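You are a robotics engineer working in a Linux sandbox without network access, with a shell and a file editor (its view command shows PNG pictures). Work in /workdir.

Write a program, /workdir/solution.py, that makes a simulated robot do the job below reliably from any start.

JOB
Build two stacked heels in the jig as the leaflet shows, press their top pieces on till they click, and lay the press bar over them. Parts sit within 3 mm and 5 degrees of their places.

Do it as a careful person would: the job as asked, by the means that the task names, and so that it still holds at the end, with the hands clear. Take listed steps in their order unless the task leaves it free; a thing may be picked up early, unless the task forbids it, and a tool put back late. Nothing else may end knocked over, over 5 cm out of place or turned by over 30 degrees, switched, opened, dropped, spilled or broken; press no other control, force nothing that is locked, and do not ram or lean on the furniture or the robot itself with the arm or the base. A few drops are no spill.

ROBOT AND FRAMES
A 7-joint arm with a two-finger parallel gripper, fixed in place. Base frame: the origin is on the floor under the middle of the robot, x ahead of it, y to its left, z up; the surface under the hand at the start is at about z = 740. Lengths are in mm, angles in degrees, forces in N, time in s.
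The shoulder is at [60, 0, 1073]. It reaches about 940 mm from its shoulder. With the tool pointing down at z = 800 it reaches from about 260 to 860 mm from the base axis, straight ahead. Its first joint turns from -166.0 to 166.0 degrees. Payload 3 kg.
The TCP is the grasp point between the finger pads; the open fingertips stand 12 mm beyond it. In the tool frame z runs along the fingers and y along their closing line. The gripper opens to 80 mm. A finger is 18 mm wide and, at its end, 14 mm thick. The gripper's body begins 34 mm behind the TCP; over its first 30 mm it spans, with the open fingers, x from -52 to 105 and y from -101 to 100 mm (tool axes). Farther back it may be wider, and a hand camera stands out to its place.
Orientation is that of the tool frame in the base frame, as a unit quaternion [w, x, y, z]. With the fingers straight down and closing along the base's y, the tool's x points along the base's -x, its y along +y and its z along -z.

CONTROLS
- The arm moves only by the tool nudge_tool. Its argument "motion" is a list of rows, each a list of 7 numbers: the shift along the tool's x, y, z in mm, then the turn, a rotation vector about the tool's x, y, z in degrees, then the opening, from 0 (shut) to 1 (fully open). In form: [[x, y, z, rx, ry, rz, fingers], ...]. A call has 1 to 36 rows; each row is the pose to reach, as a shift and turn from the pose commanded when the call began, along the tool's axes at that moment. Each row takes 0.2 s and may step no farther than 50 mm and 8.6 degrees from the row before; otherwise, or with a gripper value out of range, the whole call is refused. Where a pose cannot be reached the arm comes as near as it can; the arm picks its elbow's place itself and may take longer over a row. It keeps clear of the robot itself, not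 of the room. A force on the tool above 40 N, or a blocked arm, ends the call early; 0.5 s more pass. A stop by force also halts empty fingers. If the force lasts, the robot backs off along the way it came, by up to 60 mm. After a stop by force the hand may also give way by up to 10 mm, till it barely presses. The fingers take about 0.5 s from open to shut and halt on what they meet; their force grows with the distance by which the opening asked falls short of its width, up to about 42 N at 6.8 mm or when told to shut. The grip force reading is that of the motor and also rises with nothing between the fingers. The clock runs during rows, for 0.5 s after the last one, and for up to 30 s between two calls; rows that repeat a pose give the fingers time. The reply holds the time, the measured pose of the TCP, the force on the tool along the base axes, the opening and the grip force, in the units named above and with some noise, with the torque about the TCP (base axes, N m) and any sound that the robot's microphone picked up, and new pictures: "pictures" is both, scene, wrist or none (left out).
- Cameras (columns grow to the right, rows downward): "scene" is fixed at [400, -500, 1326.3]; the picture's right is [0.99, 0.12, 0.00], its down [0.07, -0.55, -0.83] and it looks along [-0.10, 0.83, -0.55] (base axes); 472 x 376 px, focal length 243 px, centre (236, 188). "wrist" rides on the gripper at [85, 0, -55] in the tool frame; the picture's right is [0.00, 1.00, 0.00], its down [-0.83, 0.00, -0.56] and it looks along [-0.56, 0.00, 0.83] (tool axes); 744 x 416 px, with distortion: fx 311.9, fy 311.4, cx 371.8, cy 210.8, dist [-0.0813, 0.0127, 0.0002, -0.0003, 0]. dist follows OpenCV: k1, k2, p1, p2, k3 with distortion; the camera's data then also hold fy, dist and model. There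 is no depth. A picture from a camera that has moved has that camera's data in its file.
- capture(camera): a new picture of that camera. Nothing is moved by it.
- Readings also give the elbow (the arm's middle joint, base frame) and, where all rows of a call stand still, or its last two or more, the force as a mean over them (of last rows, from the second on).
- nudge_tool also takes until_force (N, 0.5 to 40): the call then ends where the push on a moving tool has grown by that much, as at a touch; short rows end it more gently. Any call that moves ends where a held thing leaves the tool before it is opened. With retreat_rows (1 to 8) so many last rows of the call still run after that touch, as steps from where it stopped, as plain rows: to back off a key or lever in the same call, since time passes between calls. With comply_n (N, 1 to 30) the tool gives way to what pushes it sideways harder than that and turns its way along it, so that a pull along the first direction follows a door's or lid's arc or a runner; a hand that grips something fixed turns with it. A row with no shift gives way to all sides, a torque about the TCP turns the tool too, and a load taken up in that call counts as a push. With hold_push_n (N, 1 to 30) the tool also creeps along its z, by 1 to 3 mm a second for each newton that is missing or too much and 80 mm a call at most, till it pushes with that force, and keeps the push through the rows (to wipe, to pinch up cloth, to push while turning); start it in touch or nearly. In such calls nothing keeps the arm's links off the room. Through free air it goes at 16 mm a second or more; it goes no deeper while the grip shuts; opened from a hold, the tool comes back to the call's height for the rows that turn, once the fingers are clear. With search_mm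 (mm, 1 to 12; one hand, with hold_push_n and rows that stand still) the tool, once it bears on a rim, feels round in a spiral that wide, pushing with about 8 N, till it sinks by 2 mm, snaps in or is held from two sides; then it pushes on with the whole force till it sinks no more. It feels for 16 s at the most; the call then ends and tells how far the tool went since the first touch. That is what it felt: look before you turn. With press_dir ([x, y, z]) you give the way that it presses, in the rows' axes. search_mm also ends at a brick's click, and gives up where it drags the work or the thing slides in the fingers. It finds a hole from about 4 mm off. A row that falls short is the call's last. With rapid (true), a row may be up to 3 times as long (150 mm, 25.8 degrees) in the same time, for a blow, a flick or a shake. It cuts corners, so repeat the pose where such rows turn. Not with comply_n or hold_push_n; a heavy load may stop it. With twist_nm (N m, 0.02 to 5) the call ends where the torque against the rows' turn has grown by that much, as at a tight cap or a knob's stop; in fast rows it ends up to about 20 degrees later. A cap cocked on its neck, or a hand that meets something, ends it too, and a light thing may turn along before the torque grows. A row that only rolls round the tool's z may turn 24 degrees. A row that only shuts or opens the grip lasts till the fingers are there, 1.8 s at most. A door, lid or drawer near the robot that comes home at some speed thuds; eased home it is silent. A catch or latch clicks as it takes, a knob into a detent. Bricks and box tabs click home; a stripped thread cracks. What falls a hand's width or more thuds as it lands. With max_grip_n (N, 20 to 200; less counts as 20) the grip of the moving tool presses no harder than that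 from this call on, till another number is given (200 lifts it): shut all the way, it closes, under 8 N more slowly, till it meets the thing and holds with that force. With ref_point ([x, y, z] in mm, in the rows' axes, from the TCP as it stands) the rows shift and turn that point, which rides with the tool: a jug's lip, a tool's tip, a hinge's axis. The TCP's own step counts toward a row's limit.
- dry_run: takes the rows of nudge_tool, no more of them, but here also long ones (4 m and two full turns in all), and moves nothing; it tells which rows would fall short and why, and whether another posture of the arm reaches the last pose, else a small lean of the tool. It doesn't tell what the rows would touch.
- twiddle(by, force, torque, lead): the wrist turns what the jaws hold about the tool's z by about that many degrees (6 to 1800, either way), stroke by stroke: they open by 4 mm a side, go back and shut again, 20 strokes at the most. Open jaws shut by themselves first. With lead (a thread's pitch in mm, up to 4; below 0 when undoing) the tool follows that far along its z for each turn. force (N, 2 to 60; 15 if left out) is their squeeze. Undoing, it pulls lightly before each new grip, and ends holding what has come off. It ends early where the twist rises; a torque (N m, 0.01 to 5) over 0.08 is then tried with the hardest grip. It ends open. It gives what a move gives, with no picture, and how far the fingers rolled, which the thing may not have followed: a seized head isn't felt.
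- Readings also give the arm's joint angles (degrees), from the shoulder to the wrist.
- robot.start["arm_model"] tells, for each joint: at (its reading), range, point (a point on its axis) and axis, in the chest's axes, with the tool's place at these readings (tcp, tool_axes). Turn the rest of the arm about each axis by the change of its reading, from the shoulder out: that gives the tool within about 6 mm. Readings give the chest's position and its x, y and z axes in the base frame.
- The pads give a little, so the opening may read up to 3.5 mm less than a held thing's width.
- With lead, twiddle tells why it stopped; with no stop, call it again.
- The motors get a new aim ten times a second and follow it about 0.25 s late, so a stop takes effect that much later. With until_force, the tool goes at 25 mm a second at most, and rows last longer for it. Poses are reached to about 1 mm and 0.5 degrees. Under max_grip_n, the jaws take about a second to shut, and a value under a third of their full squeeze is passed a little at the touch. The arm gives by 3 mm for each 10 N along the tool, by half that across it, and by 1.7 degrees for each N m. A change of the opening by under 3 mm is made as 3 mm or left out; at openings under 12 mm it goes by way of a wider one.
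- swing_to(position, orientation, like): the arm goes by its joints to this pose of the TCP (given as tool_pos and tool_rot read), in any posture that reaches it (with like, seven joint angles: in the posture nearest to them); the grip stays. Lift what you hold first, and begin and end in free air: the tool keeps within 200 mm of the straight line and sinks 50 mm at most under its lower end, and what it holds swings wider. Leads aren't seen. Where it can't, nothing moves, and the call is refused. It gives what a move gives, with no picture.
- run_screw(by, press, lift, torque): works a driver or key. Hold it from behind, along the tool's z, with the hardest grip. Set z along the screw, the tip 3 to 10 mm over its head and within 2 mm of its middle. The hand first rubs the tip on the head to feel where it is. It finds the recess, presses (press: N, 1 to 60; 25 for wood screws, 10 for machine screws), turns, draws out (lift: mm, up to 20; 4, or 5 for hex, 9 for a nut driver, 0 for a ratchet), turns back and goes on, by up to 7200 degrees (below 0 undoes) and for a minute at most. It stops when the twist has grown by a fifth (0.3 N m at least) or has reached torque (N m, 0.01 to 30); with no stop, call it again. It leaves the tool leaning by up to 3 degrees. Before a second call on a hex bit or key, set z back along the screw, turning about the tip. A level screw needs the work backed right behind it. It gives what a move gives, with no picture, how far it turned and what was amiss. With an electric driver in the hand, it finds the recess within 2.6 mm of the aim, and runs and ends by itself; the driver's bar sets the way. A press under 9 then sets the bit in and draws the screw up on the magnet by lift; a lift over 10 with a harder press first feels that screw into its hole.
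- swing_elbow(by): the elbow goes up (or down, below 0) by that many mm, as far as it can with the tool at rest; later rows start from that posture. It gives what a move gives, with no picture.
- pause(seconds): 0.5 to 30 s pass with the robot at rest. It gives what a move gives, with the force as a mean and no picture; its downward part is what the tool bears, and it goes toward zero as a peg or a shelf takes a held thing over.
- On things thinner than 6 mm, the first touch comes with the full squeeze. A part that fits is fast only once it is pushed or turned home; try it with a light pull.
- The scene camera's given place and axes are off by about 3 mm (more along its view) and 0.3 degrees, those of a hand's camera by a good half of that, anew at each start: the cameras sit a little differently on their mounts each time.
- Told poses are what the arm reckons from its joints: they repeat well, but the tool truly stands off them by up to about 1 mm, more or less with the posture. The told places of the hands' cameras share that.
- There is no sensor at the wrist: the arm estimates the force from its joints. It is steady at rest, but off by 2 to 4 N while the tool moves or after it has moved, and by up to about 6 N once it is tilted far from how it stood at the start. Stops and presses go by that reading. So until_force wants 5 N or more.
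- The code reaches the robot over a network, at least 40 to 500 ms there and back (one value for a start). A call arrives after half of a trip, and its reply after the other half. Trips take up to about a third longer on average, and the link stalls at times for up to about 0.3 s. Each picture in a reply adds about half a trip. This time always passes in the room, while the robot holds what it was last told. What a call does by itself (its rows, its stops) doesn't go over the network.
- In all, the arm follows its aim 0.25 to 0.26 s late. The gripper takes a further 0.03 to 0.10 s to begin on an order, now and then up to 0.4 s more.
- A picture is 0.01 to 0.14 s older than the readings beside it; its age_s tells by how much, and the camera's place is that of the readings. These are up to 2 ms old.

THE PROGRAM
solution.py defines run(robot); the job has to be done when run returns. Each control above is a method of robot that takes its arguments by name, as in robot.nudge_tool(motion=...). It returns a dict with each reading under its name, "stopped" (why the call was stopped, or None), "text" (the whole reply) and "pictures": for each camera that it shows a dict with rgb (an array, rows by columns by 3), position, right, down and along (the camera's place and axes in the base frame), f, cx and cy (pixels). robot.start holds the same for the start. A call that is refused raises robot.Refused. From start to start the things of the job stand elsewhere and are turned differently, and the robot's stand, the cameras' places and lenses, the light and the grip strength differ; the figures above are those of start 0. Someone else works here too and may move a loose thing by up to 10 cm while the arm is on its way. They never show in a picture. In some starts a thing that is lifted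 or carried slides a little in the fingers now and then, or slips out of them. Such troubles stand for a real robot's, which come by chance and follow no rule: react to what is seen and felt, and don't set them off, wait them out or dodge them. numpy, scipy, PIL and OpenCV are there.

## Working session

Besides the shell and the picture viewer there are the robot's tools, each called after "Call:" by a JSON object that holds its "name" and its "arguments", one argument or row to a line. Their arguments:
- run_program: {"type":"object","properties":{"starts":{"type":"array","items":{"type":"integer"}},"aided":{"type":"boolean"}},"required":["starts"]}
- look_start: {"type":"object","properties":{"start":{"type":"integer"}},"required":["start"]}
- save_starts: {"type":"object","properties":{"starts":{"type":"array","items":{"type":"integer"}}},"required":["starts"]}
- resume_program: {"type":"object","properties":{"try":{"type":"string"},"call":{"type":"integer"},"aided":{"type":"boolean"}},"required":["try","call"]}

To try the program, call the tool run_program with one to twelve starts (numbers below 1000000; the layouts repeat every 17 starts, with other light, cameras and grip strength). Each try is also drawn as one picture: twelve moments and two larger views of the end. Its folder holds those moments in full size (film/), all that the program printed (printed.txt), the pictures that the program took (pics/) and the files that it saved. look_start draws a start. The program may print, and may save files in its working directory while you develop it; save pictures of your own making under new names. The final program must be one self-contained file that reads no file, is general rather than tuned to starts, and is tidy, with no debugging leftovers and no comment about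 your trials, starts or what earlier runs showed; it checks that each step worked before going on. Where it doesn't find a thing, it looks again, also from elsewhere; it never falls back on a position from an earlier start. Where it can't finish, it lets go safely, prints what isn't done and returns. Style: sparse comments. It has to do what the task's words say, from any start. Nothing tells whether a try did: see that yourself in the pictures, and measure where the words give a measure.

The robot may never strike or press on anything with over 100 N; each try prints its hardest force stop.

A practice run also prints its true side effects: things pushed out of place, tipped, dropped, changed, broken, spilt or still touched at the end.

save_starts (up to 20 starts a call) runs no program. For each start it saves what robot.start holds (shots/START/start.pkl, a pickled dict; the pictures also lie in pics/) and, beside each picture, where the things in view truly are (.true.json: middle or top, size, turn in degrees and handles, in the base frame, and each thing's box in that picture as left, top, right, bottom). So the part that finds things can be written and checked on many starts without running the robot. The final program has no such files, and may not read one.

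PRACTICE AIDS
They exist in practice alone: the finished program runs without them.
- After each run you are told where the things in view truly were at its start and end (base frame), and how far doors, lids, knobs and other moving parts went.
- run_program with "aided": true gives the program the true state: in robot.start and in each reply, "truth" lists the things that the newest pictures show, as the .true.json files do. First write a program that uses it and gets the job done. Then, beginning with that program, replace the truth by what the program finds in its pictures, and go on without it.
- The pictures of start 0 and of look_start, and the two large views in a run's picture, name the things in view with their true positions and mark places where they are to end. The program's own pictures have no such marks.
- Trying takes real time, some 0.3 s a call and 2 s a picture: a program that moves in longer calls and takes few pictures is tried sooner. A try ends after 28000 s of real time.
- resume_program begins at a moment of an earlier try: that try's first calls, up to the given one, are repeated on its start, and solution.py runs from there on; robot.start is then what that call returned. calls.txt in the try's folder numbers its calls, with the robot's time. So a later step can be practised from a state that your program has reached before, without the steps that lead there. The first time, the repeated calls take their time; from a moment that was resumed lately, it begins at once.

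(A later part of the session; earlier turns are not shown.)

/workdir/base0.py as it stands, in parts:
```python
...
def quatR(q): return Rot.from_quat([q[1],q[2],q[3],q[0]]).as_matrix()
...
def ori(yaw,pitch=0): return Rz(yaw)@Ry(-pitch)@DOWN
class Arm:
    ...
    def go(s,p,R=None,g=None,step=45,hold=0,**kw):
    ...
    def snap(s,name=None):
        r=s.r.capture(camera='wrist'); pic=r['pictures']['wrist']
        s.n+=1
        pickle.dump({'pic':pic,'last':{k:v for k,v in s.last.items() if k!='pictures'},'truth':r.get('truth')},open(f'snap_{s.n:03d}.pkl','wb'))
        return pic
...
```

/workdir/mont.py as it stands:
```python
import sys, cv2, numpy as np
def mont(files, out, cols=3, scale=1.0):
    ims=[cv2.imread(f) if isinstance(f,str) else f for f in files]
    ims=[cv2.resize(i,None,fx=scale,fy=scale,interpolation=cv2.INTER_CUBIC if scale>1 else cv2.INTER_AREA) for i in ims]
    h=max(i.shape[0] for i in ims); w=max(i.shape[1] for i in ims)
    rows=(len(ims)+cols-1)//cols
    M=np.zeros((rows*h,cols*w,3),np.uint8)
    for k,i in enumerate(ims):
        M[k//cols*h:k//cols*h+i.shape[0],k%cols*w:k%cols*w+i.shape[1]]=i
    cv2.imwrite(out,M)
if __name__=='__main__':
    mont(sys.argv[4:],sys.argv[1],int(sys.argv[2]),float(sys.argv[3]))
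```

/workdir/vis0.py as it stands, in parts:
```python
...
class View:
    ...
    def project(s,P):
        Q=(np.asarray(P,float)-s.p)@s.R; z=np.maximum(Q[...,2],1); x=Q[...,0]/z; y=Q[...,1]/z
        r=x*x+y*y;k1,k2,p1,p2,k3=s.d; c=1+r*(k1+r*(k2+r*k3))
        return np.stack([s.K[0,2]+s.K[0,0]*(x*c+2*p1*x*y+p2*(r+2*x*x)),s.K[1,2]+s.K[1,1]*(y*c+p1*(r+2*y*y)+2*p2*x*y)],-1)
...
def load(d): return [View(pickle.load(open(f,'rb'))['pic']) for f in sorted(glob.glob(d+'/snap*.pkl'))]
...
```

Call:
{"name": "run_program", "arguments": {
  "starts": [18,21,24,26,28,29,31,33],
  "aided": true
}}

```text
start 18: the program ran to its end; ended at 26 s after 20 calls; force stops 0; side effects: none; picture: runs/006_start18/film.png
truly, at the start (base frame, mm): heel seat middle [385.0, 713.0, 773.0], turned -28.0 degrees; heel lift middle [458.0, 572.0, 744.0], turned 126.0 degrees; heel lift middle [687.0, 618.0, 744.0], turned 59.0 degrees; heel lift middle [482.0, 296.0, 744.0], turned -59.0 degrees; heel lift middle [441.0, 453.0, 744.0], turned 16.0 degrees; heel lift middle [666.0, 493.0, 744.0], turned -78.0 degrees; heel seat middle [742.0, 63.0, 773.0], turned 32.0 degrees; heel lift middle [666.0, -74.0, 744.0], turned 139.0 degrees; heel lift middle [370.0, 53.0, 744.0], turned 162.0 degrees; heel lift middle [636.0, -284.0, 744.0], turned -32.0 degrees; heel lift middle [521.0, -7.0, 744.0], turned 96.0 degrees; heel lift middle [360.0, 174.0, 744.0], turned 86.0 degrees; press bar middle [720.0, 263.0, 748.0], turned -87.0 degrees; top piece middle [592.0, 483.0, 745.0], turned -28.0 degrees; top piece middle [520.0, -188.0, 745.0], turned 173.0 degrees
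truly, at the end (base frame, mm): heel seat middle [385.0, 713.0, 773.0], turned -28.0 degrees; heel lift middle [458.0, 572.0, 744.0], turned 126.0 degrees; heel lift middle [687.0, 618.0, 744.0], turned 59.0 degrees; heel lift middle [482.0, 296.0, 744.0], turned -59.0 degrees; heel lift middle [441.0, 453.0, 744.0], turned 16.0 degrees; heel lift middle [666.0, 493.0, 744.0], turned -78.0 degrees; heel seat middle [742.0, 63.0, 773.0], turned 32.0 degrees; heel lift middle [666.0, -74.0, 744.0], turned 139.0 degrees; heel lift middle [370.0, 53.0, 744.0], turned 162.0 degrees; heel lift middle [636.0, -284.0, 744.0], turned -32.0 degrees; heel lift middle [521.0, -7.0, 744.0], turned 96.0 degrees; heel lift middle [360.0, 174.0, 744.0], turned 86.0 degrees; press bar middle [720.0, 263.0, 748.0], turned -87.0 degrees; top piece middle [592.0, 483.0, 745.0], turned -28.0 degrees; top piece middle [520.0, -188.0, 745.0], turned 173.0 degrees
, -8.8, 12.1, 127.7, 1.4, 78.8, -1.3]
GO [ 404.6  257.1 1060. ] {} -> clock: 20.6 | tool_pos: [404.5, 256.8, 1058.9] | tool_rot: [-0.148, -0.312, 0.937, -0.047] | contact_force: [-1.3, 1.5, 0.3] | mean force: [-0.13, 1.35, 0.75] | moment: [-0.26, -0.24, -0.08] | finger_gap: 80.1 | grasp_force: 0.0 | joint angles: [38.5, -8.7, -1.8, 127.8, -0.1, 78.8, 0.0]
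GO [ 487.    50.4 1060. ] {} -> clock: 23.0 | tool_pos: [486.8, 50.6, 1060.6] | tool_rot: [-0.157, -0.057, 0.986, -0.008] | contact_force: [-1.7, 2.1, 0.5] | mean force: [-1.74, 1.28, -0.15] | moment: [-0.21, -0.33, 0.11] | finger_gap: 80.1 | grasp_force: 0.1 | joint angles: [22.6, -8.9, -15.3, 127.5, -1.9, 79.3, 1.9]
GO [ 455.  -169.9 1060. ] {} -> clock: 25.5 | tool_pos: [455.8, -169.7, 1060.7] | tool_rot: [-0.152, 0.199, 0.968, 0.03] | contact_force: [-0.7, -0.2, 2.0] | mean force: [0.15, -0.12, 1.45] | moment: [-0.02, -0.28, -0.06] | finger_gap: 80.1 | grasp_force: 0.0 | joint angles: [10.4, -10.3, -32.1, 127.5, -4.8, 79.2, 4.5]

start 21: the program ran to its end; ended at 21 s after 20 calls; force stops 0; side effects: none; picture: runs/006_start21/film.png
truly, at the start (base frame, mm): heel seat middle [622.0, 256.0, 773.0], turned 82.0 degrees; heel lift middle [441.0, 405.0, 744.0], turned 158.0 degrees; heel lift middle [721.0, 419.0, 744.0], turned -113.0 degrees; heel lift middle [772.0, 315.0, 744.0], turned 10.0 degrees; heel lift middle [552.0, 573.0, 744.0], turned -135.0 degrees; heel lift middle [433.0, 97.0, 744.0], turned 55.0 degrees; heel seat middle [644.0, -192.0, 773.0], turned -159.0 degrees; heel lift middle [868.0, -229.0, 744.0], turned -162.0 degrees; heel lift middle [359.0, -365.0, 744.0], turned 133.0 degrees; heel lift middle [433.0, -254.0, 744.0], turned 146.0 degrees; heel lift middle [546.0, -427.0, 744.0], turned 63.0 degrees; heel lift middle [437.0, -429.0, 744.0], turned 9.0 degrees; press bar middle [757.0, -90.0, 748.0], turned 83.0 degrees; top piece middle [572.0, 350.0, 745.0], turned -2.0 degrees; top piece middle [542.0, -282.0, 745.0], turned 110.0 degrees
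truly, at the end (base frame, mm): heel seat middle [622.0, 256.0, 773.0], turned 82.0 degrees; heel lift middle [441.0, 405.0, 744.0], turned 158.0 degrees; heel lift middle [721.0, 419.0, 744.0], turned -113.0 degrees; heel lift middle [772.0, 315.0, 744.0], turned 10.0 degrees; heel lift middle [552.0, 573.0, 744.0], turned -135.0 degrees; heel lift middle [433.0, 97.0, 744.0], turned 55.0 degrees; heel seat middle [644.0, -192.0, 773.0], turned -159.0 degrees; heel lift middle [868.0, -229.0, 744.0], turned -162.0 degrees; heel lift middle [359.0, -365.0, 744.0], turned 133.0 degrees; heel lift middle [433.0, -254.0, 744.0], turned 146.0 degrees; heel lift middle [546.0, -427.0, 744.0], turned 63.0 degrees; heel lift middle [437.0, -429.0, 744.0], turned 9.0 degrees; press bar middle [757.0, -90.0, 748.0], turned 83.0 degrees; top piece middle [572.0, 350.0, 745.0], turned -2.0 degrees; top piece middle [542.0, -282.0, 745.0], turned 110.0 degrees
-9.2, -17.8, 127.8, -2.5, 78.7, 2.1]
GO [ 486.2   57.2 1060. ] {} -> clock: 17.0 | tool_pos: [485.7, 56.5, 1061.2] | tool_rot: [-0.157, -0.065, 0.985, -0.012] | contact_force: [-0.5, -1.0, 1.7] | mean force: [-0.02, -1.02, 1.78] | moment: [0.02, -0.14, -0.02] | finger_gap: 79.9 | grasp_force: 0.0 | joint angles: [43.2, -10.5, -33.9, 127.4, -5.1, 79.5, 4.9]
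GO [ 457.7 -163.6 1060. ] {} -> clock: 19.1 | tool_pos: [456.5, -163.7, 1060.1] | tool_rot: [-0.15, 0.193, 0.969, 0.031] | contact_force: [-1.2, -0.2, 1.9] | mean force: [-0.8, -0.39, 1.78] | moment: [0.02, -0.26, 0.05] | finger_gap: 79.9 | grasp_force: 0.0 | joint angles: [29.1, -14.0, -48.7, 127.8, -8.8, 79.4, 8.4]
GO [ 322.6 -340.5 1060. ] {} -> clock: 21.1 | tool_pos: [321.9, -339.6, 1060.5] | tool_rot: [-0.142, 0.434, 0.887, 0.068] | contact_force: [1.3, -0.4, 2.1] | mean force: [1.02, -0.85, 2.07] | moment: [-0.03, 0.01, 0.08] | finger_gap: 79.9 | grasp_force: 0.1 | joint angles: [14.3, -19.8, -61.8, 127.2, -14.8, 81.3, 13.7]

start 24: the program ran to its end; ended at 21 s after 20 calls; force stops 0; side effects: none; picture: runs/006_start24/film.png
truly, at the start (base frame, mm): heel seat middle [307.0, 756.0, 773.0], turned -177.0 degrees; heel lift middle [52.0, 754.0, 744.0], turned 33.0 degrees; heel lift middle [224.0, 490.0, 744.0], turned -83.0 degrees; heel lift middle [375.0, 671.0, 744.0], turned 131.0 degrees; heel lift middle [271.0, 414.0, 744.0], turned -107.0 degrees; heel lift middle [209.0, 736.0, 744.0], turned -42.0 degrees; heel seat middle [379.0, 357.0, 773.0], turned -164.0 degrees; heel lift middle [796.0, 438.0, 744.0], turned -1.0 degrees; heel lift middle [599.0, 339.0, 744.0], turned -121.0 degrees; heel lift middle [820.0, 203.0, 744.0], turned 13.0 degrees; heel lift middle [686.0, 290.0, 744.0], turned 1.0 degrees; heel lift middle [485.0, 177.0, 744.0], turned 26.0 degrees; press bar middle [552.0, 552.0, 748.0], turned 153.0 degrees; top piece middle [254.0, 602.0, 745.0], turned 166.0 degrees; top piece middle [729.0, 378.0, 745.0], turned -162.0 degrees
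truly, at the end (base frame, mm): heel seat middle [307.0, 756.0, 773.0], turned -177.0 degrees; heel lift middle [52.0, 754.0, 744.0], turned 33.0 degrees; heel lift middle [224.0, 490.0, 744.0], turned -83.0 degrees; heel lift middle [375.0, 671.0, 744.0], turned 131.0 degrees; heel lift middle [271.0, 414.0, 744.0], turned -107.0 degrees; heel lift middle [209.0, 736.0, 744.0], turned -42.0 degrees; heel seat middle [379.0, 357.0, 773.0], turned -164.0 degrees; heel lift middle [796.0, 438.0, 744.0], turned -1.0 degrees; heel lift middle [599.0, 339.0, 744.0], turned -121.0 degrees; heel lift middle [820.0, 203.0, 744.0], turned 13.0 degrees; heel lift middle [686.0, 290.0, 744.0], turned 1.0 degrees; heel lift middle [485.0, 177.0, 744.0], turned 26.0 degrees; press bar middle [552.0, 552.0, 748.0], turned 153.0 degrees; top piece middle [254.0, 602.0, 745.0], turned 166.0 degrees; top piece middle [729.0, 378.0, 745.0], turned -162.0 degrees
: [51.7, -11.4, 39.6, 127.5, 6.3, 79.3, -5.8]
GO [ 253.3  384.1 1060. ] {} -> clock: 17.0 | tool_pos: [252.8, 383.4, 1060.5] | tool_rot: [-0.134, -0.519, 0.84, -0.086] | contact_force: [2.5, 0.7, -1.8] | mean force: [2.98, 0.62, -1.4] | moment: [-0.16, 0.07, -0.13] | finger_gap: 80.0 | grasp_force: 0.1 | joint angles: [36.8, -9.5, 25.5, 127.4, 3.2, 79.6, -3.2]
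GO [ 419.4  236.  1060. ] {} -> clock: 19.1 | tool_pos: [419.5, 236.0, 1059.2] | tool_rot: [-0.15, -0.283, 0.946, -0.042] | contact_force: [2.6, 0.1, -0.1] | mean force: [3.05, -0.23, -0.18] | moment: [-0.06, 0.14, -0.15] | finger_gap: 80.0 | grasp_force: 0.1 | joint angles: [21.9, -8.7, 10.8, 127.7, 1.7, 78.9, -1.6]
GO [ 489.3   24.7 1060. ] {} -> clock: 21.2 | tool_pos: [488.0, 24.1, 1060.4] | tool_rot: [-0.155, -0.026, 0.988, -0.005] | contact_force: [1.9, 1.7, -0.8] | mean force: [2.52, 1.15, -0.89] | moment: [-0.24, 0.13, -0.02] | finger_gap: 80.0 | grasp_force: 0.1 | joint angles: [7.0, -9.0, -3.5, 127.9, -0.5, 78.9, 0.7]

start 26: the program ran to its end; ended at 25 s after 20 calls; force stops 0; side effects: none; picture: runs/006_start26/film.png
truly, at the start (base frame, mm): heel seat middle [295.0, 752.0, 773.0], turned 14.0 degrees; heel lift middle [477.0, 668.0, 744.0], turned -72.0 degrees; heel lift middle [230.0, 601.0, 744.0], turned -39.0 degrees; heel lift middle [314.0, 392.0, 744.0], turned 57.0 degrees; heel lift middle [383.0, 450.0, 744.0], turned 129.0 degrees; heel lift middle [420.0, 554.0, 744.0], turned 60.0 degrees; heel seat middle [413.0, 340.0, 773.0], turned 153.0 degrees; heel lift middle [788.0, 349.0, 744.0], turned 17.0 degrees; heel lift middle [899.0, -35.0, 744.0], turned 85.0 degrees; heel lift middle [852.0, 165.0, 744.0], turned 80.0 degrees; heel lift middle [860.0, 276.0, 744.0], turned 113.0 degrees; heel lift middle [620.0, 138.0, 744.0], turned 173.0 degrees; press bar middle [643.0, 508.0, 748.0], turned -46.0 degrees; top piece middle [336.0, 564.0, 745.0], turned 138.0 degrees; top piece middle [800.0, 54.0, 745.0], turned 46.0 degrees
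truly, at the end (base frame, mm): heel seat middle [295.0, 752.0, 773.0], turned 14.0 degrees; heel lift middle [477.0, 668.0, 744.0], turned -72.0 degrees; heel lift middle [230.0, 601.0, 744.0], turned -39.0 degrees; heel lift middle [314.0, 392.0, 744.0], turned 57.0 degrees; heel lift middle [383.0, 450.0, 744.0], turned 129.0 degrees; heel lift middle [420.0, 554.0, 744.0], turned 60.0 degrees; heel seat middle [413.0, 340.0, 773.0], turned 153.0 degrees; heel lift middle [788.0, 349.0, 744.0], turned 17.0 degrees; heel lift middle [899.0, -35.0, 744.0], turned 85.0 degrees; heel lift middle [852.0, 165.0, 744.0], turned 80.0 degrees; heel lift middle [860.0, 276.0, 744.0], turned 113.0 degrees; heel lift middle [620.0, 138.0, 744.0], turned 173.0 degrees; press bar middle [643.0, 508.0, 748.0], turned -46.0 degrees; top piece middle [336.0, 564.0, 745.0], turned 138.0 degrees; top piece middle [800.0, 54.0, 745.0], turned 46.0 degrees
4.5, -8.7, -8.1, 127.7, -0.9, 78.9, 1.0]
GO [ 300.   356.8 1060. ] {} -> clock: 20.3 | tool_pos: [300.4, 357.1, 1061.0] | tool_rot: [-0.135, -0.465, 0.872, -0.075] | contact_force: [-0.2, 0.0, 0.2] | mean force: [0.16, 0.1, -0.01] | moment: [0.13, -0.07, 0.01] | finger_gap: 80.0 | grasp_force: 0.1 | joint angles: [81.8, -9.6, -24.6, 127.5, -3.7, 79.1, 3.3]
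GO [ 446.3  189.  1060. ] {} -> clock: 22.7 | tool_pos: [446.2, 189.3, 1059.1] | tool_rot: [-0.153, -0.222, 0.962, -0.036] | contact_force: [0.5, 0.4, -0.4] | mean force: [0.66, -0.28, -0.22] | moment: [0.01, -0.13, -0.13] | finger_gap: 80.0 | grasp_force: 0.0 | joint angles: [67.9, -11.2, -39.9, 127.5, -6.1, 79.4, 5.9]
GO [ 489.   -29.5 1060. ] {} -> clock: 24.9 | tool_pos: [489.0, -29.5, 1059.6] | tool_rot: [-0.159, 0.032, 0.987, 0.008] | contact_force: [0.7, 0.1, 1.3] | mean force: [0.95, -0.71, 0.76] | moment: [0.08, 0.03, -0.03] | finger_gap: 80.0 | grasp_force: 0.1 | joint angles: [54.4, -15.2, -55.0, 127.1, -10.4, 80.4, 9.5]

start 28: the program ran to its end; ended at 23 s after 20 calls; force stops 0; side effects: none; picture: runs/006_start28/film.png
truly, at the start (base frame, mm): heel seat middle [349.0, 713.0, 773.0], turned 79.0 degrees; heel lift middle [116.0, 557.0, 744.0], turned 123.0 degrees; heel lift middle [481.0, 666.0, 744.0], turned 137.0 degrees; heel lift middle [230.0, 497.0, 744.0], turned 1.0 degrees; heel lift middle [246.0, 741.0, 744.0], turned 16.0 degrees; heel lift middle [298.0, 431.0, 744.0], turned 175.0 degrees; heel seat middle [421.0, 197.0, 773.0], turned 46.0 degrees; heel lift middle [623.0, 352.0, 744.0], turned -31.0 degrees; heel lift middle [560.0, 277.0, 744.0], turned 1.0 degrees; heel lift middle [811.0, 239.0, 744.0], turned 51.0 degrees; heel lift middle [839.0, 389.0, 744.0], turned 35.0 degrees; heel lift middle [641.0, 33.0, 744.0], turned 141.0 degrees; press bar middle [622.0, 465.0, 748.0], turned 132.0 degrees; top piece middle [199.0, 645.0, 745.0], turned 81.0 degrees; top piece middle [697.0, 295.0, 745.0], turned 14.0 degrees
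truly, at the end (base frame, mm): heel seat middle [349.0, 713.0, 773.0], turned 79.0 degrees; heel lift middle [116.0, 557.0, 744.0], turned 123.0 degrees; heel lift middle [481.0, 666.0, 744.0], turned 137.0 degrees; heel lift middle [230.0, 497.0, 744.0], turned 1.0 degrees; heel lift middle [246.0, 741.0, 744.0], turned 16.0 degrees; heel lift middle [298.0, 431.0, 744.0], turned 175.0 degrees; heel seat middle [421.0, 197.0, 773.0], turned 46.0 degrees; heel lift middle [623.0, 352.0, 744.0], turned -31.0 degrees; heel lift middle [560.0, 277.0, 744.0], turned 1.0 degrees; heel lift middle [811.0, 239.0, 744.0], turned 51.0 degrees; heel lift middle [839.0, 389.0, 744.0], turned 35.0 degrees; heel lift middle [641.0, 33.0, 744.0], turned 141.0 degrees; press bar middle [622.0, 465.0, 748.0], turned 132.0 degrees; top piece middle [199.0, 645.0, 745.0], turned 81.0 degrees; top piece middle [697.0, 295.0, 745.0], turned 14.0 degrees
es: [51.0, -10.1, 32.2, 127.4, 4.4, 79.3, -4.7]
GO [ 309.1  350.5 1060. ] {} -> clock: 18.5 | tool_pos: [309.1, 350.4, 1059.2] | tool_rot: [-0.139, -0.452, 0.878, -0.071] | contact_force: [-2.9, 1.2, 0.4] | mean force: [-2.4, 0.41, 0.63] | moment: [-0.3, -0.2, 0.14] | finger_gap: 80.1 | grasp_force: 0.1 | joint angles: [35.8, -9.0, 18.0, 127.6, 2.5, 79.0, -2.2]
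GO [ 451.  179. 1060.] {} -> clock: 20.7 | tool_pos: [450.7, 178.7, 1059.5] | tool_rot: [-0.153, -0.212, 0.965, -0.032] | contact_force: [-0.9, -0.1, -1.2] | mean force: [-0.79, -0.44, -1.08] | moment: [-0.29, -0.06, 0.25] | finger_gap: 80.1 | grasp_force: 0.0 | joint angles: [20.8, -8.6, 3.6, 127.6, 0.6, 79.0, -0.7]
GO [ 488.1  -40.4 1060. ] {} -> clock: 23.0 | tool_pos: [487.9, -40.0, 1061.0] | tool_rot: [-0.157, 0.047, 0.986, 0.006] | contact_force: [-0.6, 0.5, 2.0] | mean force: [-0.41, 0.14, 1.86] | moment: [-0.12, 0.12, 0.31] | finger_gap: 80.1 | grasp_force: 0.0 | joint angles: [5.7, -8.8, -10.5, 127.5, -1.5, 79.3, 1.5]

start 29: the program ran to its end; ended at 28 s after 20 calls; force stops 0; side effects: none; picture: runs/006_start29/film.png
truly, at the start (base frame, mm): heel seat middle [143.0, 599.0, 773.0], turned -179.0 degrees; heel lift middle [183.0, 482.0, 744.0], turned -123.0 degrees; heel lift middle [307.0, 714.0, 744.0], turned 178.0 degrees; heel lift middle [444.0, 551.0, 744.0], turned 137.0 degrees; heel lift middle [345.0, 423.0, 744.0], turned -172.0 degrees; heel seat middle [796.0, -44.0, 773.0], turned 175.0 degrees; heel lift middle [493.0, 255.0, 744.0], turned 16.0 degrees; heel lift middle [673.0, 199.0, 744.0], turned -76.0 degrees; heel lift middle [873.0, 199.0, 744.0], turned 21.0 degrees; heel lift middle [801.0, 131.0, 744.0], turned 160.0 degrees; heel lift middle [818.0, 258.0, 744.0], turned 34.0 degrees; press bar middle [693.0, 489.0, 748.0], turned -26.0 degrees; top piece middle [367.0, 786.0, 745.0], turned 177.0 degrees; top piece middle [734.0, 267.0, 745.0], turned 152.0 degrees
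truly, at the end (base frame, mm): heel seat middle [143.0, 599.0, 773.0], turned -179.0 degrees; heel lift middle [183.0, 482.0, 744.0], turned -123.0 degrees; heel lift middle [345.0, 423.0, 744.0], turned -172.0 degrees; heel seat middle [796.0, -44.0, 773.0], turned 175.0 degrees; heel lift middle [493.0, 255.0, 744.0], turned 16.0 degrees; heel lift middle [673.0, 199.0, 744.0], turned -76.0 degrees; heel lift middle [873.0, 199.0, 744.0], turned 21.0 degrees; heel lift middle [801.0, 131.0, 744.0], turned 160.0 degrees; heel lift middle [818.0, 258.0, 744.0], turned 34.0 degrees; press bar middle [693.0, 489.0, 748.0], turned -26.0 degrees; top piece middle [734.0, 267.0, 745.0], turned 152.0 degrees
es: [67.1, -8.8, 15.0, 127.7, 2.1, 78.9, -1.6]
GO [ 320.7  342.  1060. ] {} -> clock: 21.9 | tool_pos: [321.2, 341.7, 1059.4] | tool_rot: [-0.14, -0.439, 0.885, -0.066] | contact_force: [-0.6, 2.9, 0.2] | mean force: [-0.26, 3.02, 0.55] | moment: [-0.4, -0.03, 0.11] | finger_gap: 79.9 | grasp_force: 0.0 | joint angles: [50.9, -8.7, 1.6, 127.7, 0.4, 78.8, -0.5]
GO [ 456.7  165.8 1060. ] {} -> clock: 24.6 | tool_pos: [456.2, 166.0, 1060.8] | tool_rot: [-0.154, -0.194, 0.968, -0.033] | contact_force: [-1.8, 3.6, 0.6] | mean force: [-1.13, 3.49, 0.19] | moment: [-0.41, -0.28, 0.16] | finger_gap: 79.9 | grasp_force: 0.1 | joint angles: [39.3, -9.0, -15.9, 127.4, -2.3, 79.3, 2.2]
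GO [ 486.5  -54.7 1060. ] {} -> clock: 27.3 | tool_pos: [486.1, -55.3, 1059.8] | tool_rot: [-0.156, 0.063, 0.986, 0.012] | contact_force: [0.1, 2.4, -0.2] | mean force: [0.03, 2.34, 0.1] | moment: [-0.2, -0.02, 0.04] | finger_gap: 79.9 | grasp_force: 0.0 | joint angles: [22.8, -10.0, -28.9, 127.7, -3.9, 79.1, 3.6]

start 31: the program ran to its end; ended at 23 s after 20 calls; force stops 0; side effects: none; picture: runs/006_start31/film.png
truly, at the start (base frame, mm): heel seat middle [692.0, 429.0, 773.0], turned -23.0 degrees; heel lift middle [555.0, 312.0, 744.0], turned 147.0 degrees; heel lift middle [727.0, 184.0, 744.0], turned -73.0 degrees; heel lift middle [604.0, 135.0, 744.0], turned -162.0 degrees; heel lift middle [437.0, 456.0, 744.0], turned 80.0 degrees; heel lift middle [759.0, -119.0, 744.0], turned -49.0 degrees; heel seat middle [851.0, -300.0, 773.0], turned -146.0 degrees; heel lift middle [769.0, -525.0, 744.0], turned 147.0 degrees; heel lift middle [376.0, -297.0, 744.0], turned 142.0 degrees; heel lift middle [394.0, -491.0, 744.0], turned -85.0 degrees; heel lift middle [763.0, -204.0, 744.0], turned 164.0 degrees; heel lift middle [685.0, -301.0, 744.0], turned -48.0 degrees; press bar middle [696.0, -114.0, 748.0], turned -89.0 degrees; top piece middle [726.0, 269.0, 745.0], turned 39.0 degrees; top piece middle [436.0, -186.0, 745.0], turned 140.0 degrees
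truly, at the end (base frame, mm): heel seat middle [692.0, 429.0, 773.0], turned -23.0 degrees; heel lift middle [555.0, 312.0, 744.0], turned 147.0 degrees; heel lift middle [727.0, 184.0, 744.0], turned -73.0 degrees; heel lift middle [604.0, 135.0, 744.0], turned -162.0 degrees; heel lift middle [437.0, 456.0, 744.0], turned 80.0 degrees; heel lift middle [759.0, -119.0, 744.0], turned -49.0 degrees; heel seat middle [851.0, -300.0, 773.0], turned -146.0 degrees; heel lift middle [769.0, -525.0, 744.0], turned 147.0 degrees; heel lift middle [376.0, -297.0, 744.0], turned 142.0 degrees; heel lift middle [394.0, -491.0, 744.0], turned -85.0 degrees; heel lift middle [763.0, -204.0, 744.0], turned 164.0 degrees; heel lift middle [685.0, -301.0, 744.0], turned -48.0 degrees; press bar middle [696.0, -114.0, 748.0], turned -89.0 degrees; top piece middle [726.0, 269.0, 745.0], turned 39.0 degrees; top piece middle [436.0, -186.0, 745.0], turned 140.0 degrees
s: [29.3, -8.9, 5.3, 127.9, 0.8, 78.7, -0.6]
GO [ 488.5   36.3 1060. ] {} -> clock: 18.5 | tool_pos: [488.0, 36.2, 1060.5] | tool_rot: [-0.158, -0.041, 0.987, -0.007] | contact_force: [-0.8, 1.2, 2.2] | mean force: [-0.48, 0.44, 1.24] | moment: [-0.19, -0.12, -0.03] | finger_gap: 79.9 | grasp_force: 0.0 | joint angles: [14.0, -8.7, -8.8, 127.4, -1.2, 79.3, 1.1]
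GO [ 449.2 -182.8 1060. ] {} -> clock: 20.5 | tool_pos: [450.3, -182.8, 1060.8] | tool_rot: [-0.153, 0.215, 0.964, 0.033] | contact_force: [0.2, 1.1, -0.4] | mean force: [0.19, 0.68, 0.58] | moment: [-0.28, 0.01, 0.06] | finger_gap: 79.9 | grasp_force: 0.0 | joint angles: [2.3, -9.5, -26.2, 127.3, -3.7, 79.3, 3.4]
GO [ 305.6 -352.9 1060. ] {} -> clock: 22.5 | tool_pos: [305.8, -353.5, 1059.2] | tool_rot: [-0.139, 0.458, 0.875, 0.072] | contact_force: [0.3, 1.7, 0.3] | mean force: [0.22, 0.97, 0.51] | moment: [-0.29, 0.11, -0.05] | finger_gap: 79.9 | grasp_force: 0.1 | joint angles: [-13.2, -11.3, -40.1, 127.5, -6.2, 79.3, 5.8]

start 33: the program ran to its end; ended at 31 s after 20 calls; force stops 0; side effects: none; picture: runs/006_start33/film.png
truly, at the start (base frame, mm): heel seat middle [600.0, 626.0, 773.0], turned 57.0 degrees; heel lift middle [692.0, 321.0, 744.0], turned 109.0 degrees; heel lift middle [775.0, 415.0, 744.0], turned 95.0 degrees; heel lift middle [407.0, 521.0, 744.0], turned -74.0 degrees; heel lift middle [392.0, 225.0, 744.0], turned 128.0 degrees; heel lift middle [477.0, 158.0, 744.0], turned -82.0 degrees; heel seat middle [590.0, -27.0, 773.0], turned -33.0 degrees; heel lift middle [754.0, -112.0, 744.0], turned -169.0 degrees; heel lift middle [370.0, -22.0, 744.0], turned -83.0 degrees; heel lift middle [866.0, -231.0, 744.0], turned -49.0 degrees; heel lift middle [588.0, -168.0, 744.0], turned 105.0 degrees; heel lift middle [457.0, -284.0, 744.0], turned 70.0 degrees; press bar middle [724.0, 103.0, 748.0], turned -69.0 degrees; top piece middle [567.0, 333.0, 745.0], turned -77.0 degrees; top piece middle [647.0, -289.0, 745.0], turned -28.0 degrees
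truly, at the end (base frame, mm): heel seat middle [600.0, 626.0, 773.0], turned 57.0 degrees; heel lift middle [692.0, 321.0, 744.0], turned 109.0 degrees; heel lift middle [775.0, 415.0, 744.0], turned 95.0 degrees; heel lift middle [407.0, 521.0, 744.0], turned -74.0 degrees; heel lift middle [392.0, 225.0, 744.0], turned 128.0 degrees; heel lift middle [477.0, 158.0, 744.0], turned -82.0 degrees; heel seat middle [590.0, -27.0, 773.0], turned -33.0 degrees; heel lift middle [754.0, -112.0, 744.0], turned -169.0 degrees; heel lift middle [370.0, -22.0, 744.0], turned -83.0 degrees; heel lift middle [866.0, -231.0, 744.0], turned -49.0 degrees; heel lift middle [588.0, -168.0, 744.0], turned 105.0 degrees; heel lift middle [457.0, -284.0, 744.0], turned 70.0 degrees; press bar middle [724.0, 103.0, 748.0], turned -69.0 degrees; top piece middle [567.0, 333.0, 745.0], turned -77.0 degrees; top piece middle [647.0, -289.0, 745.0], turned -28.0 degrees
.0, -9.9, -27.8, 127.6, -4.2, 79.2, 4.0]
GO [ 453.4  173.6 1060. ] {} -> clock: 24.5 | tool_pos: [453.7, 173.4, 1059.2] | tool_rot: [-0.158, -0.204, 0.966, -0.033] | contact_force: [0.2, -0.4, -0.9] | mean force: [0.59, -1.27, -0.94] | moment: [0.02, 0.09, 0.2] | finger_gap: 79.9 | grasp_force: 0.1 | joint angles: [71.8, -11.9, -45.7, 127.1, -7.2, 80.1, 6.7]
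GO [ 487.5  -46.3 1060. ] {} -> clock: 27.3 | tool_pos: [486.5, -46.6, 1059.9] | tool_rot: [-0.153, 0.053, 0.987, 0.01] | contact_force: [0.2, -1.1, 0.6] | mean force: [0.76, -1.82, 0.25] | moment: [-0.03, 0.14, 0.16] | finger_gap: 79.9 | grasp_force: 0.1 | joint angles: [55.7, -17.7, -57.9, 127.7, -12.6, 80.1, 11.6]
GO [ 407.1 -253.9 1060. ] {} -> clock: 30.0 | tool_pos: [407.0, -253.5, 1060.0] | tool_rot: [-0.15, 0.308, 0.938, 0.049] | contact_force: [0.2, -1.5, 0.0] | mean force: [0.08, -2.01, -0.27] | moment: [0.1, 0.05, 0.11] | finger_gap: 79.9 | grasp_force: 0.0 | joint angles: [37.2, -24.6, -67.0, 126.7, -18.9, 82.7, 17.7]
```

```bash
cd /workdir; cat > g.py <<'E'
from vis0 import *
np.set_printoptions(precision=2,suppress=True,linewidth=200)
out=[];S={}
for d in sorted(glob.glob('runs/006_*')):
    V=load(d);T=[pickle.load(open(f,'rb'))['truth'] for f in sorted(glob.glob(d+'/snap*.pkl'))]
    out.append(V[2].rgb[::-1,::-1,::-1]);tb=[]
    for v,t in zip(V,T):
        L=np.log(cv2.GaussianBlur(v.img,(0,0),1)+8);c=np.stack([L[...,0]-L[...,2],L[...,1]-L[...,2],L[...,1]],-1)
        m=(c[...,0]<-.3);t0=np.median(c[m],0);tb.append(t0)
        for x in t:
            u=v.project(np.array(x['centre'][:2]+[750])).round().astype(int)
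            if 20<u[0]<720 and 20<u[1]<280: S.setdefault(x['size'][0],[]).append(np.median(c[u[1]-6:u[1]+7,u[0]-6:u[0]+7].reshape(-1,3),0)-t0)
    print(d,np.mean(tb,0),np.std(tb,0))
for k in sorted(S): print(k,len(S[k]),*np.percentile(S[k],[0,5,50,95,100],axis=0).T)
mont(out,'m1.png',3,.88)
E
python3 g.py
```

```text
runs/006_start18 [-0.57 -0.3   5.12] [0.01 0.   0.04]
runs/006_start21 [-0.55 -0.27  4.96] [0.01 0.   0.08]
runs/006_start24 [-0.49 -0.24  4.93] [0.01 0.   0.05]
runs/006_start26 [-0.54 -0.25  5.01] [0.01 0.   0.04]
runs/006_start28 [-0.55 -0.26  4.94] [0.01 0.   0.05]
runs/006_start29 [-0.59 -0.31  4.94] [0.01 0.   0.06]
runs/006_start31 [-0.48 -0.25  4.97] [0.01 0.   0.07]
runs/006_start33 [-0.53 -0.25  4.87] [0.01 0.   0.05]
38.0 64 [0.32 0.33 0.35 0.37 0.38] [0.11 0.12 0.13 0.14 0.14] [-1.1  -1.06 -0.86 -0.7  -0.61]
41.0 70 [0.32 0.33 0.35 0.37 0.38] [0.44 0.45 0.51 0.56 0.56] [-0.5  -0.41 -0.25 -0.15 -0.11]
44.0 68 [0.53 0.54 0.57 0.59 0.6 ] [0.27 0.29 0.3  0.31 0.32] [0.12 0.2  0.38 0.47 0.48]
48.0 58 [1.15 1.2  1.33 1.48 1.52] [0.2  0.21 0.23 0.26 0.27] [-1.1  -0.99 -0.77 -0.6  -0.55]
52.0 56 [0.77 0.8  0.84 0.88 0.91] [0.42 0.43 0.46 0.49 0.5 ] [-0.08  0.01  0.21  0.31  0.33]
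55.0 55 [0.91 0.94 1.04 1.15 1.19] [0.37 0.39 0.45 0.51 0.54] [-0.7  -0.66 -0.48 -0.35 -0.33]
58.0 55 [0.36 0.41 0.46 0.49 0.49] [0.14 0.18 0.21 0.22 0.23] [-0.6  -0.55 -0.33 -0.25 -0.21]
280.0 37 [1.44 1.57 1.85 1.95 2.  ] [1.03 1.13 1.4  1.5  1.55] [-0.02 -0.    0.18  0.28  0.31]
```

View /workdir/m1.png

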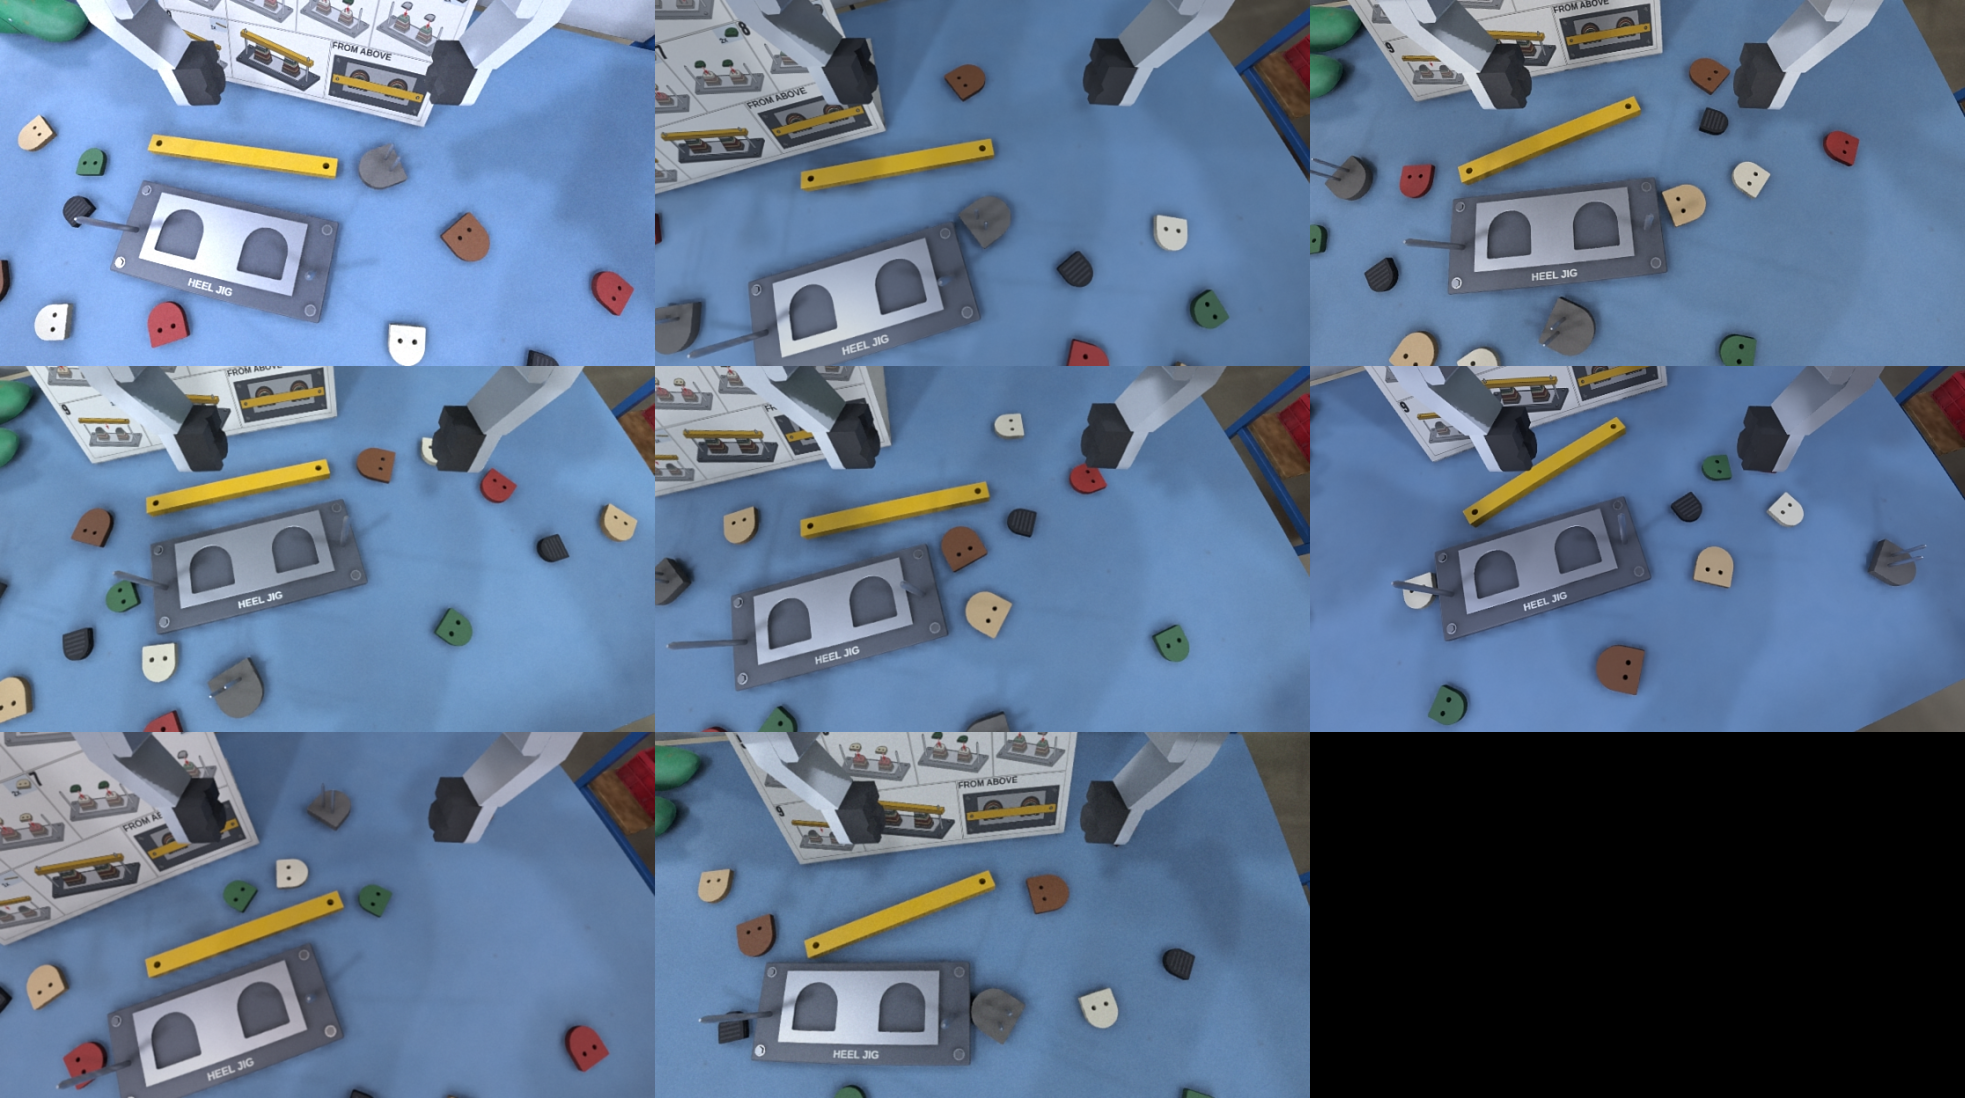

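```bash
cd /workdir; cat base0.py > solution.py; cat >> solution.py <<'E'
def run(robot):
    np.set_printoptions(precision=2,suppress=True,linewidth=200)
    a=Arm(robot)
    a.go([500,0,1000],ori(0)); a.go([600,50,960],ori(90),hold=3)
    p0,R0=a.p.copy(),ori(90); c=np.zeros(3)
    for d,n,kw in [((0,0,0),1,{}),((0,0,20),2,{}),((0,0,10),2,{}),((0,0,5),5,{}),((0,0,5),5,{'until_force':8}),((0.5,0,5),5,{'until_force':8}),((0,.5,5),5,{'until_force':8}),((0,0,20),8,{'until_force':8}),((0,0,-65),2,{}),((0,0,20),2,{}),((0,0,10),2,{}),((0,0,5),5,{}),((0,0,2),2,{}),((0,0,2),2,{}),((.3,0,0),1,{}),((.3,0,0),1,{}),((.3,0,0),1,{}),((0,.3,0),1,{}),((0,.3,0),1,{}),((0,.3,0),1,{}),((0,0,0),3,{})]:
        c=c+d
        r=robot.nudge_tool(motion=[[d[0]*k/n,d[1]*k/n,d[2]*k/n,0,0,0,1] for k in range(1,n+1)],**kw)
        r2=robot.pause(seconds=.5)
        print('T',d,R0.T@(np.array(r['tool_pos'])-p0)-c,R0.T@(np.array(r2['tool_pos'])-p0)-c,Rot.from_matrix(R0.T@quatR(r2['tool_rot'])).as_rotvec(degrees=True),r2['contact_force'],r['clock'])
    # pin grip
    R=ori(96-180+180)
    a.go([479.2,-96.2,900],R,g=.4);a.go([479.2,-96.2,830],R,hold=2);a.snap()
    a.go([479.2,-96.2,777],R,step=5,until_force=8);a.snap()
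    a.go(a.p,g=0,hold=3);a.snap()
    a.go(a.p+[0,0,30],hold=2);a.snap();print([t for t in robot.capture(camera='wrist')['truth'] if t['name']=='heel seat'])
    a.go(a.p+[0,0,-33],step=1.5,until_force=8);a.snap()
    a.go(a.p,g=.4,hold=2);a.go(a.p+[0,0,130],g=.4)
    R=ori(81)
    a.go([490,207,900],R,g=.8);a.go([490,207,790],R,hold=2);a.snap()
    a.go([490,207,745],R,step=1.5,until_force=6);a.go([490,207,754],R,hold=2);a.snap()
    a.go(a.p,g=0,hold=3);a.snap()
    a.go(a.p+[0,0,30],hold=2);a.snap();print([t for t in robot.capture(camera='wrist')['truth'] if t['size'][0]==44])
    a.go(a.p+[0,0,-33],step=1.5,until_force=8)
    a.go(a.p,g=.8,hold=2);a.go(a.p+[0,0,130]);a.go(a.p,g=0,hold=3);a.snap()
    print('\n'*1500)
E
```

```text
(no output)
```

Call:
{"name": "run_program", "arguments": {
  "starts": [3],
  "aided": true
}}

```text
start 3: the program ran to its end; ended at 95 s after 75 calls; force stops 1, the hardest at 79 N; side effects: none; picture: runs/007_start3/film.png
truly, at the start (base frame, mm): heel seat middle [672.0, 516.0, 773.0], turned -68.0 degrees; heel lift middle [571.0, 434.0, 744.0], turned -104.0 degrees; heel lift middle [364.0, 445.0, 744.0], turned 63.0 degrees; heel lift middle [777.0, 82.0, 744.0], turned 94.0 degrees; heel lift middle [490.0, 207.0, 744.0], turned 81.0 degrees; heel lift middle [583.0, 234.0, 744.0], turned -79.0 degrees; heel seat middle [468.0, -89.0, 773.0], turned 96.0 degrees; heel lift middle [587.0, -134.0, 744.0], turned -147.0 degrees; heel lift middle [683.0, -523.0, 744.0], turned 25.0 degrees; heel lift middle [343.0, -176.0, 744.0], turned 30.0 degrees; heel lift middle [731.0, -383.0, 744.0], turned 48.0 degrees; heel lift middle [618.0, -308.0, 744.0], turned -108.0 degrees; press bar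 middle [677.0, -22.0, 748.0], turned -90.0 degrees; top piece middle [767.0, 373.0, 745.0], turned -180.0 degrees; top piece middle [367.0, -260.0, 745.0], turned -102.0 degrees
truly, at the end (base frame, mm): heel seat middle [672.0, 516.0, 773.0], turned -68.0 degrees; heel lift middle [571.0, 434.0, 744.0], turned -104.0 degrees; heel lift middle [364.0, 445.0, 744.0], turned 63.0 degrees; heel lift middle [777.0, 82.0, 744.0], turned 94.0 degrees; heel lift middle [488.0, 210.0, 744.0], turned 87.0 degrees; heel lift middle [583.0, 234.0, 744.0], turned -79.0 degrees; heel seat middle [468.0, -89.0, 773.0], turned 95.0 degrees; heel lift middle [587.0, -134.0, 744.0], turned -147.0 degrees; heel lift middle [683.0, -523.0, 744.0], turned 25.0 degrees; heel lift middle [343.0, -176.0, 744.0], turned 30.0 degrees; heel lift middle [731.0, -383.0, 744.0], turned 48.0 degrees; heel lift middle [618.0, -308.0, 744.0], turned -108.0 degrees; press bar middle [677.0, -22.0, 748.0], turned -90.0 degrees; top piece middle [767.0, 373.0, 745.0], turned -180.0 degrees; top piece middle [367.0, -260.0, 745.0], turned -102.0 degrees
 91.5 | tool_pos: [488.8, 209.9, 776.6] | tool_rot: [-0.004, -0.654, 0.757, -0.003] | contact_force: [0.9, 0.6, -0.5] | mean force: [0.4, 1.18, -0.13] | moment: [-0.18, 0.15, -0.03] | finger_gap: 64.0 | grasp_force: 0.2 | joint angles: [16.8, 24.0, 7.4, 139.6, -12.1, 17.2, -46.6] | stops so far: 1, the hardest at 79 N
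GO [488.8 209.9 906.6] {} -> clock: 92.8 | tool_pos: [488.2, 210.0, 907.0] | tool_rot: [-0.003, -0.654, 0.757, -0.003] | contact_force: [1.2, -0.1, -0.8] | moment: [-0.16, 0.27, -0.18] | finger_gap: 64.0 | grasp_force: 0.0 | joint angles: [12.2, 3.9, 13.9, 141.5, -2.3, 35.1, -53.8] | stops so far: 1, the hardest at 79 N
GO [488.2 210.  907. ] {} -> clock: 94.6 | tool_pos: [488.3, 210.2, 907.0] | tool_rot: [-0.003, -0.655, 0.756, -0.003] | contact_force: [1.4, -0.2, -0.6] | mean force: [1.25, -0.17, -0.65] | moment: [-0.17, 0.31, -0.16] | finger_gap: 0.0 | grasp_force: 26.8 | joint angles: [12.2, 3.9, 13.9, 141.4, -2.4, 35.1, -53.7] | stops so far: 1, the hardest at 79 N
```

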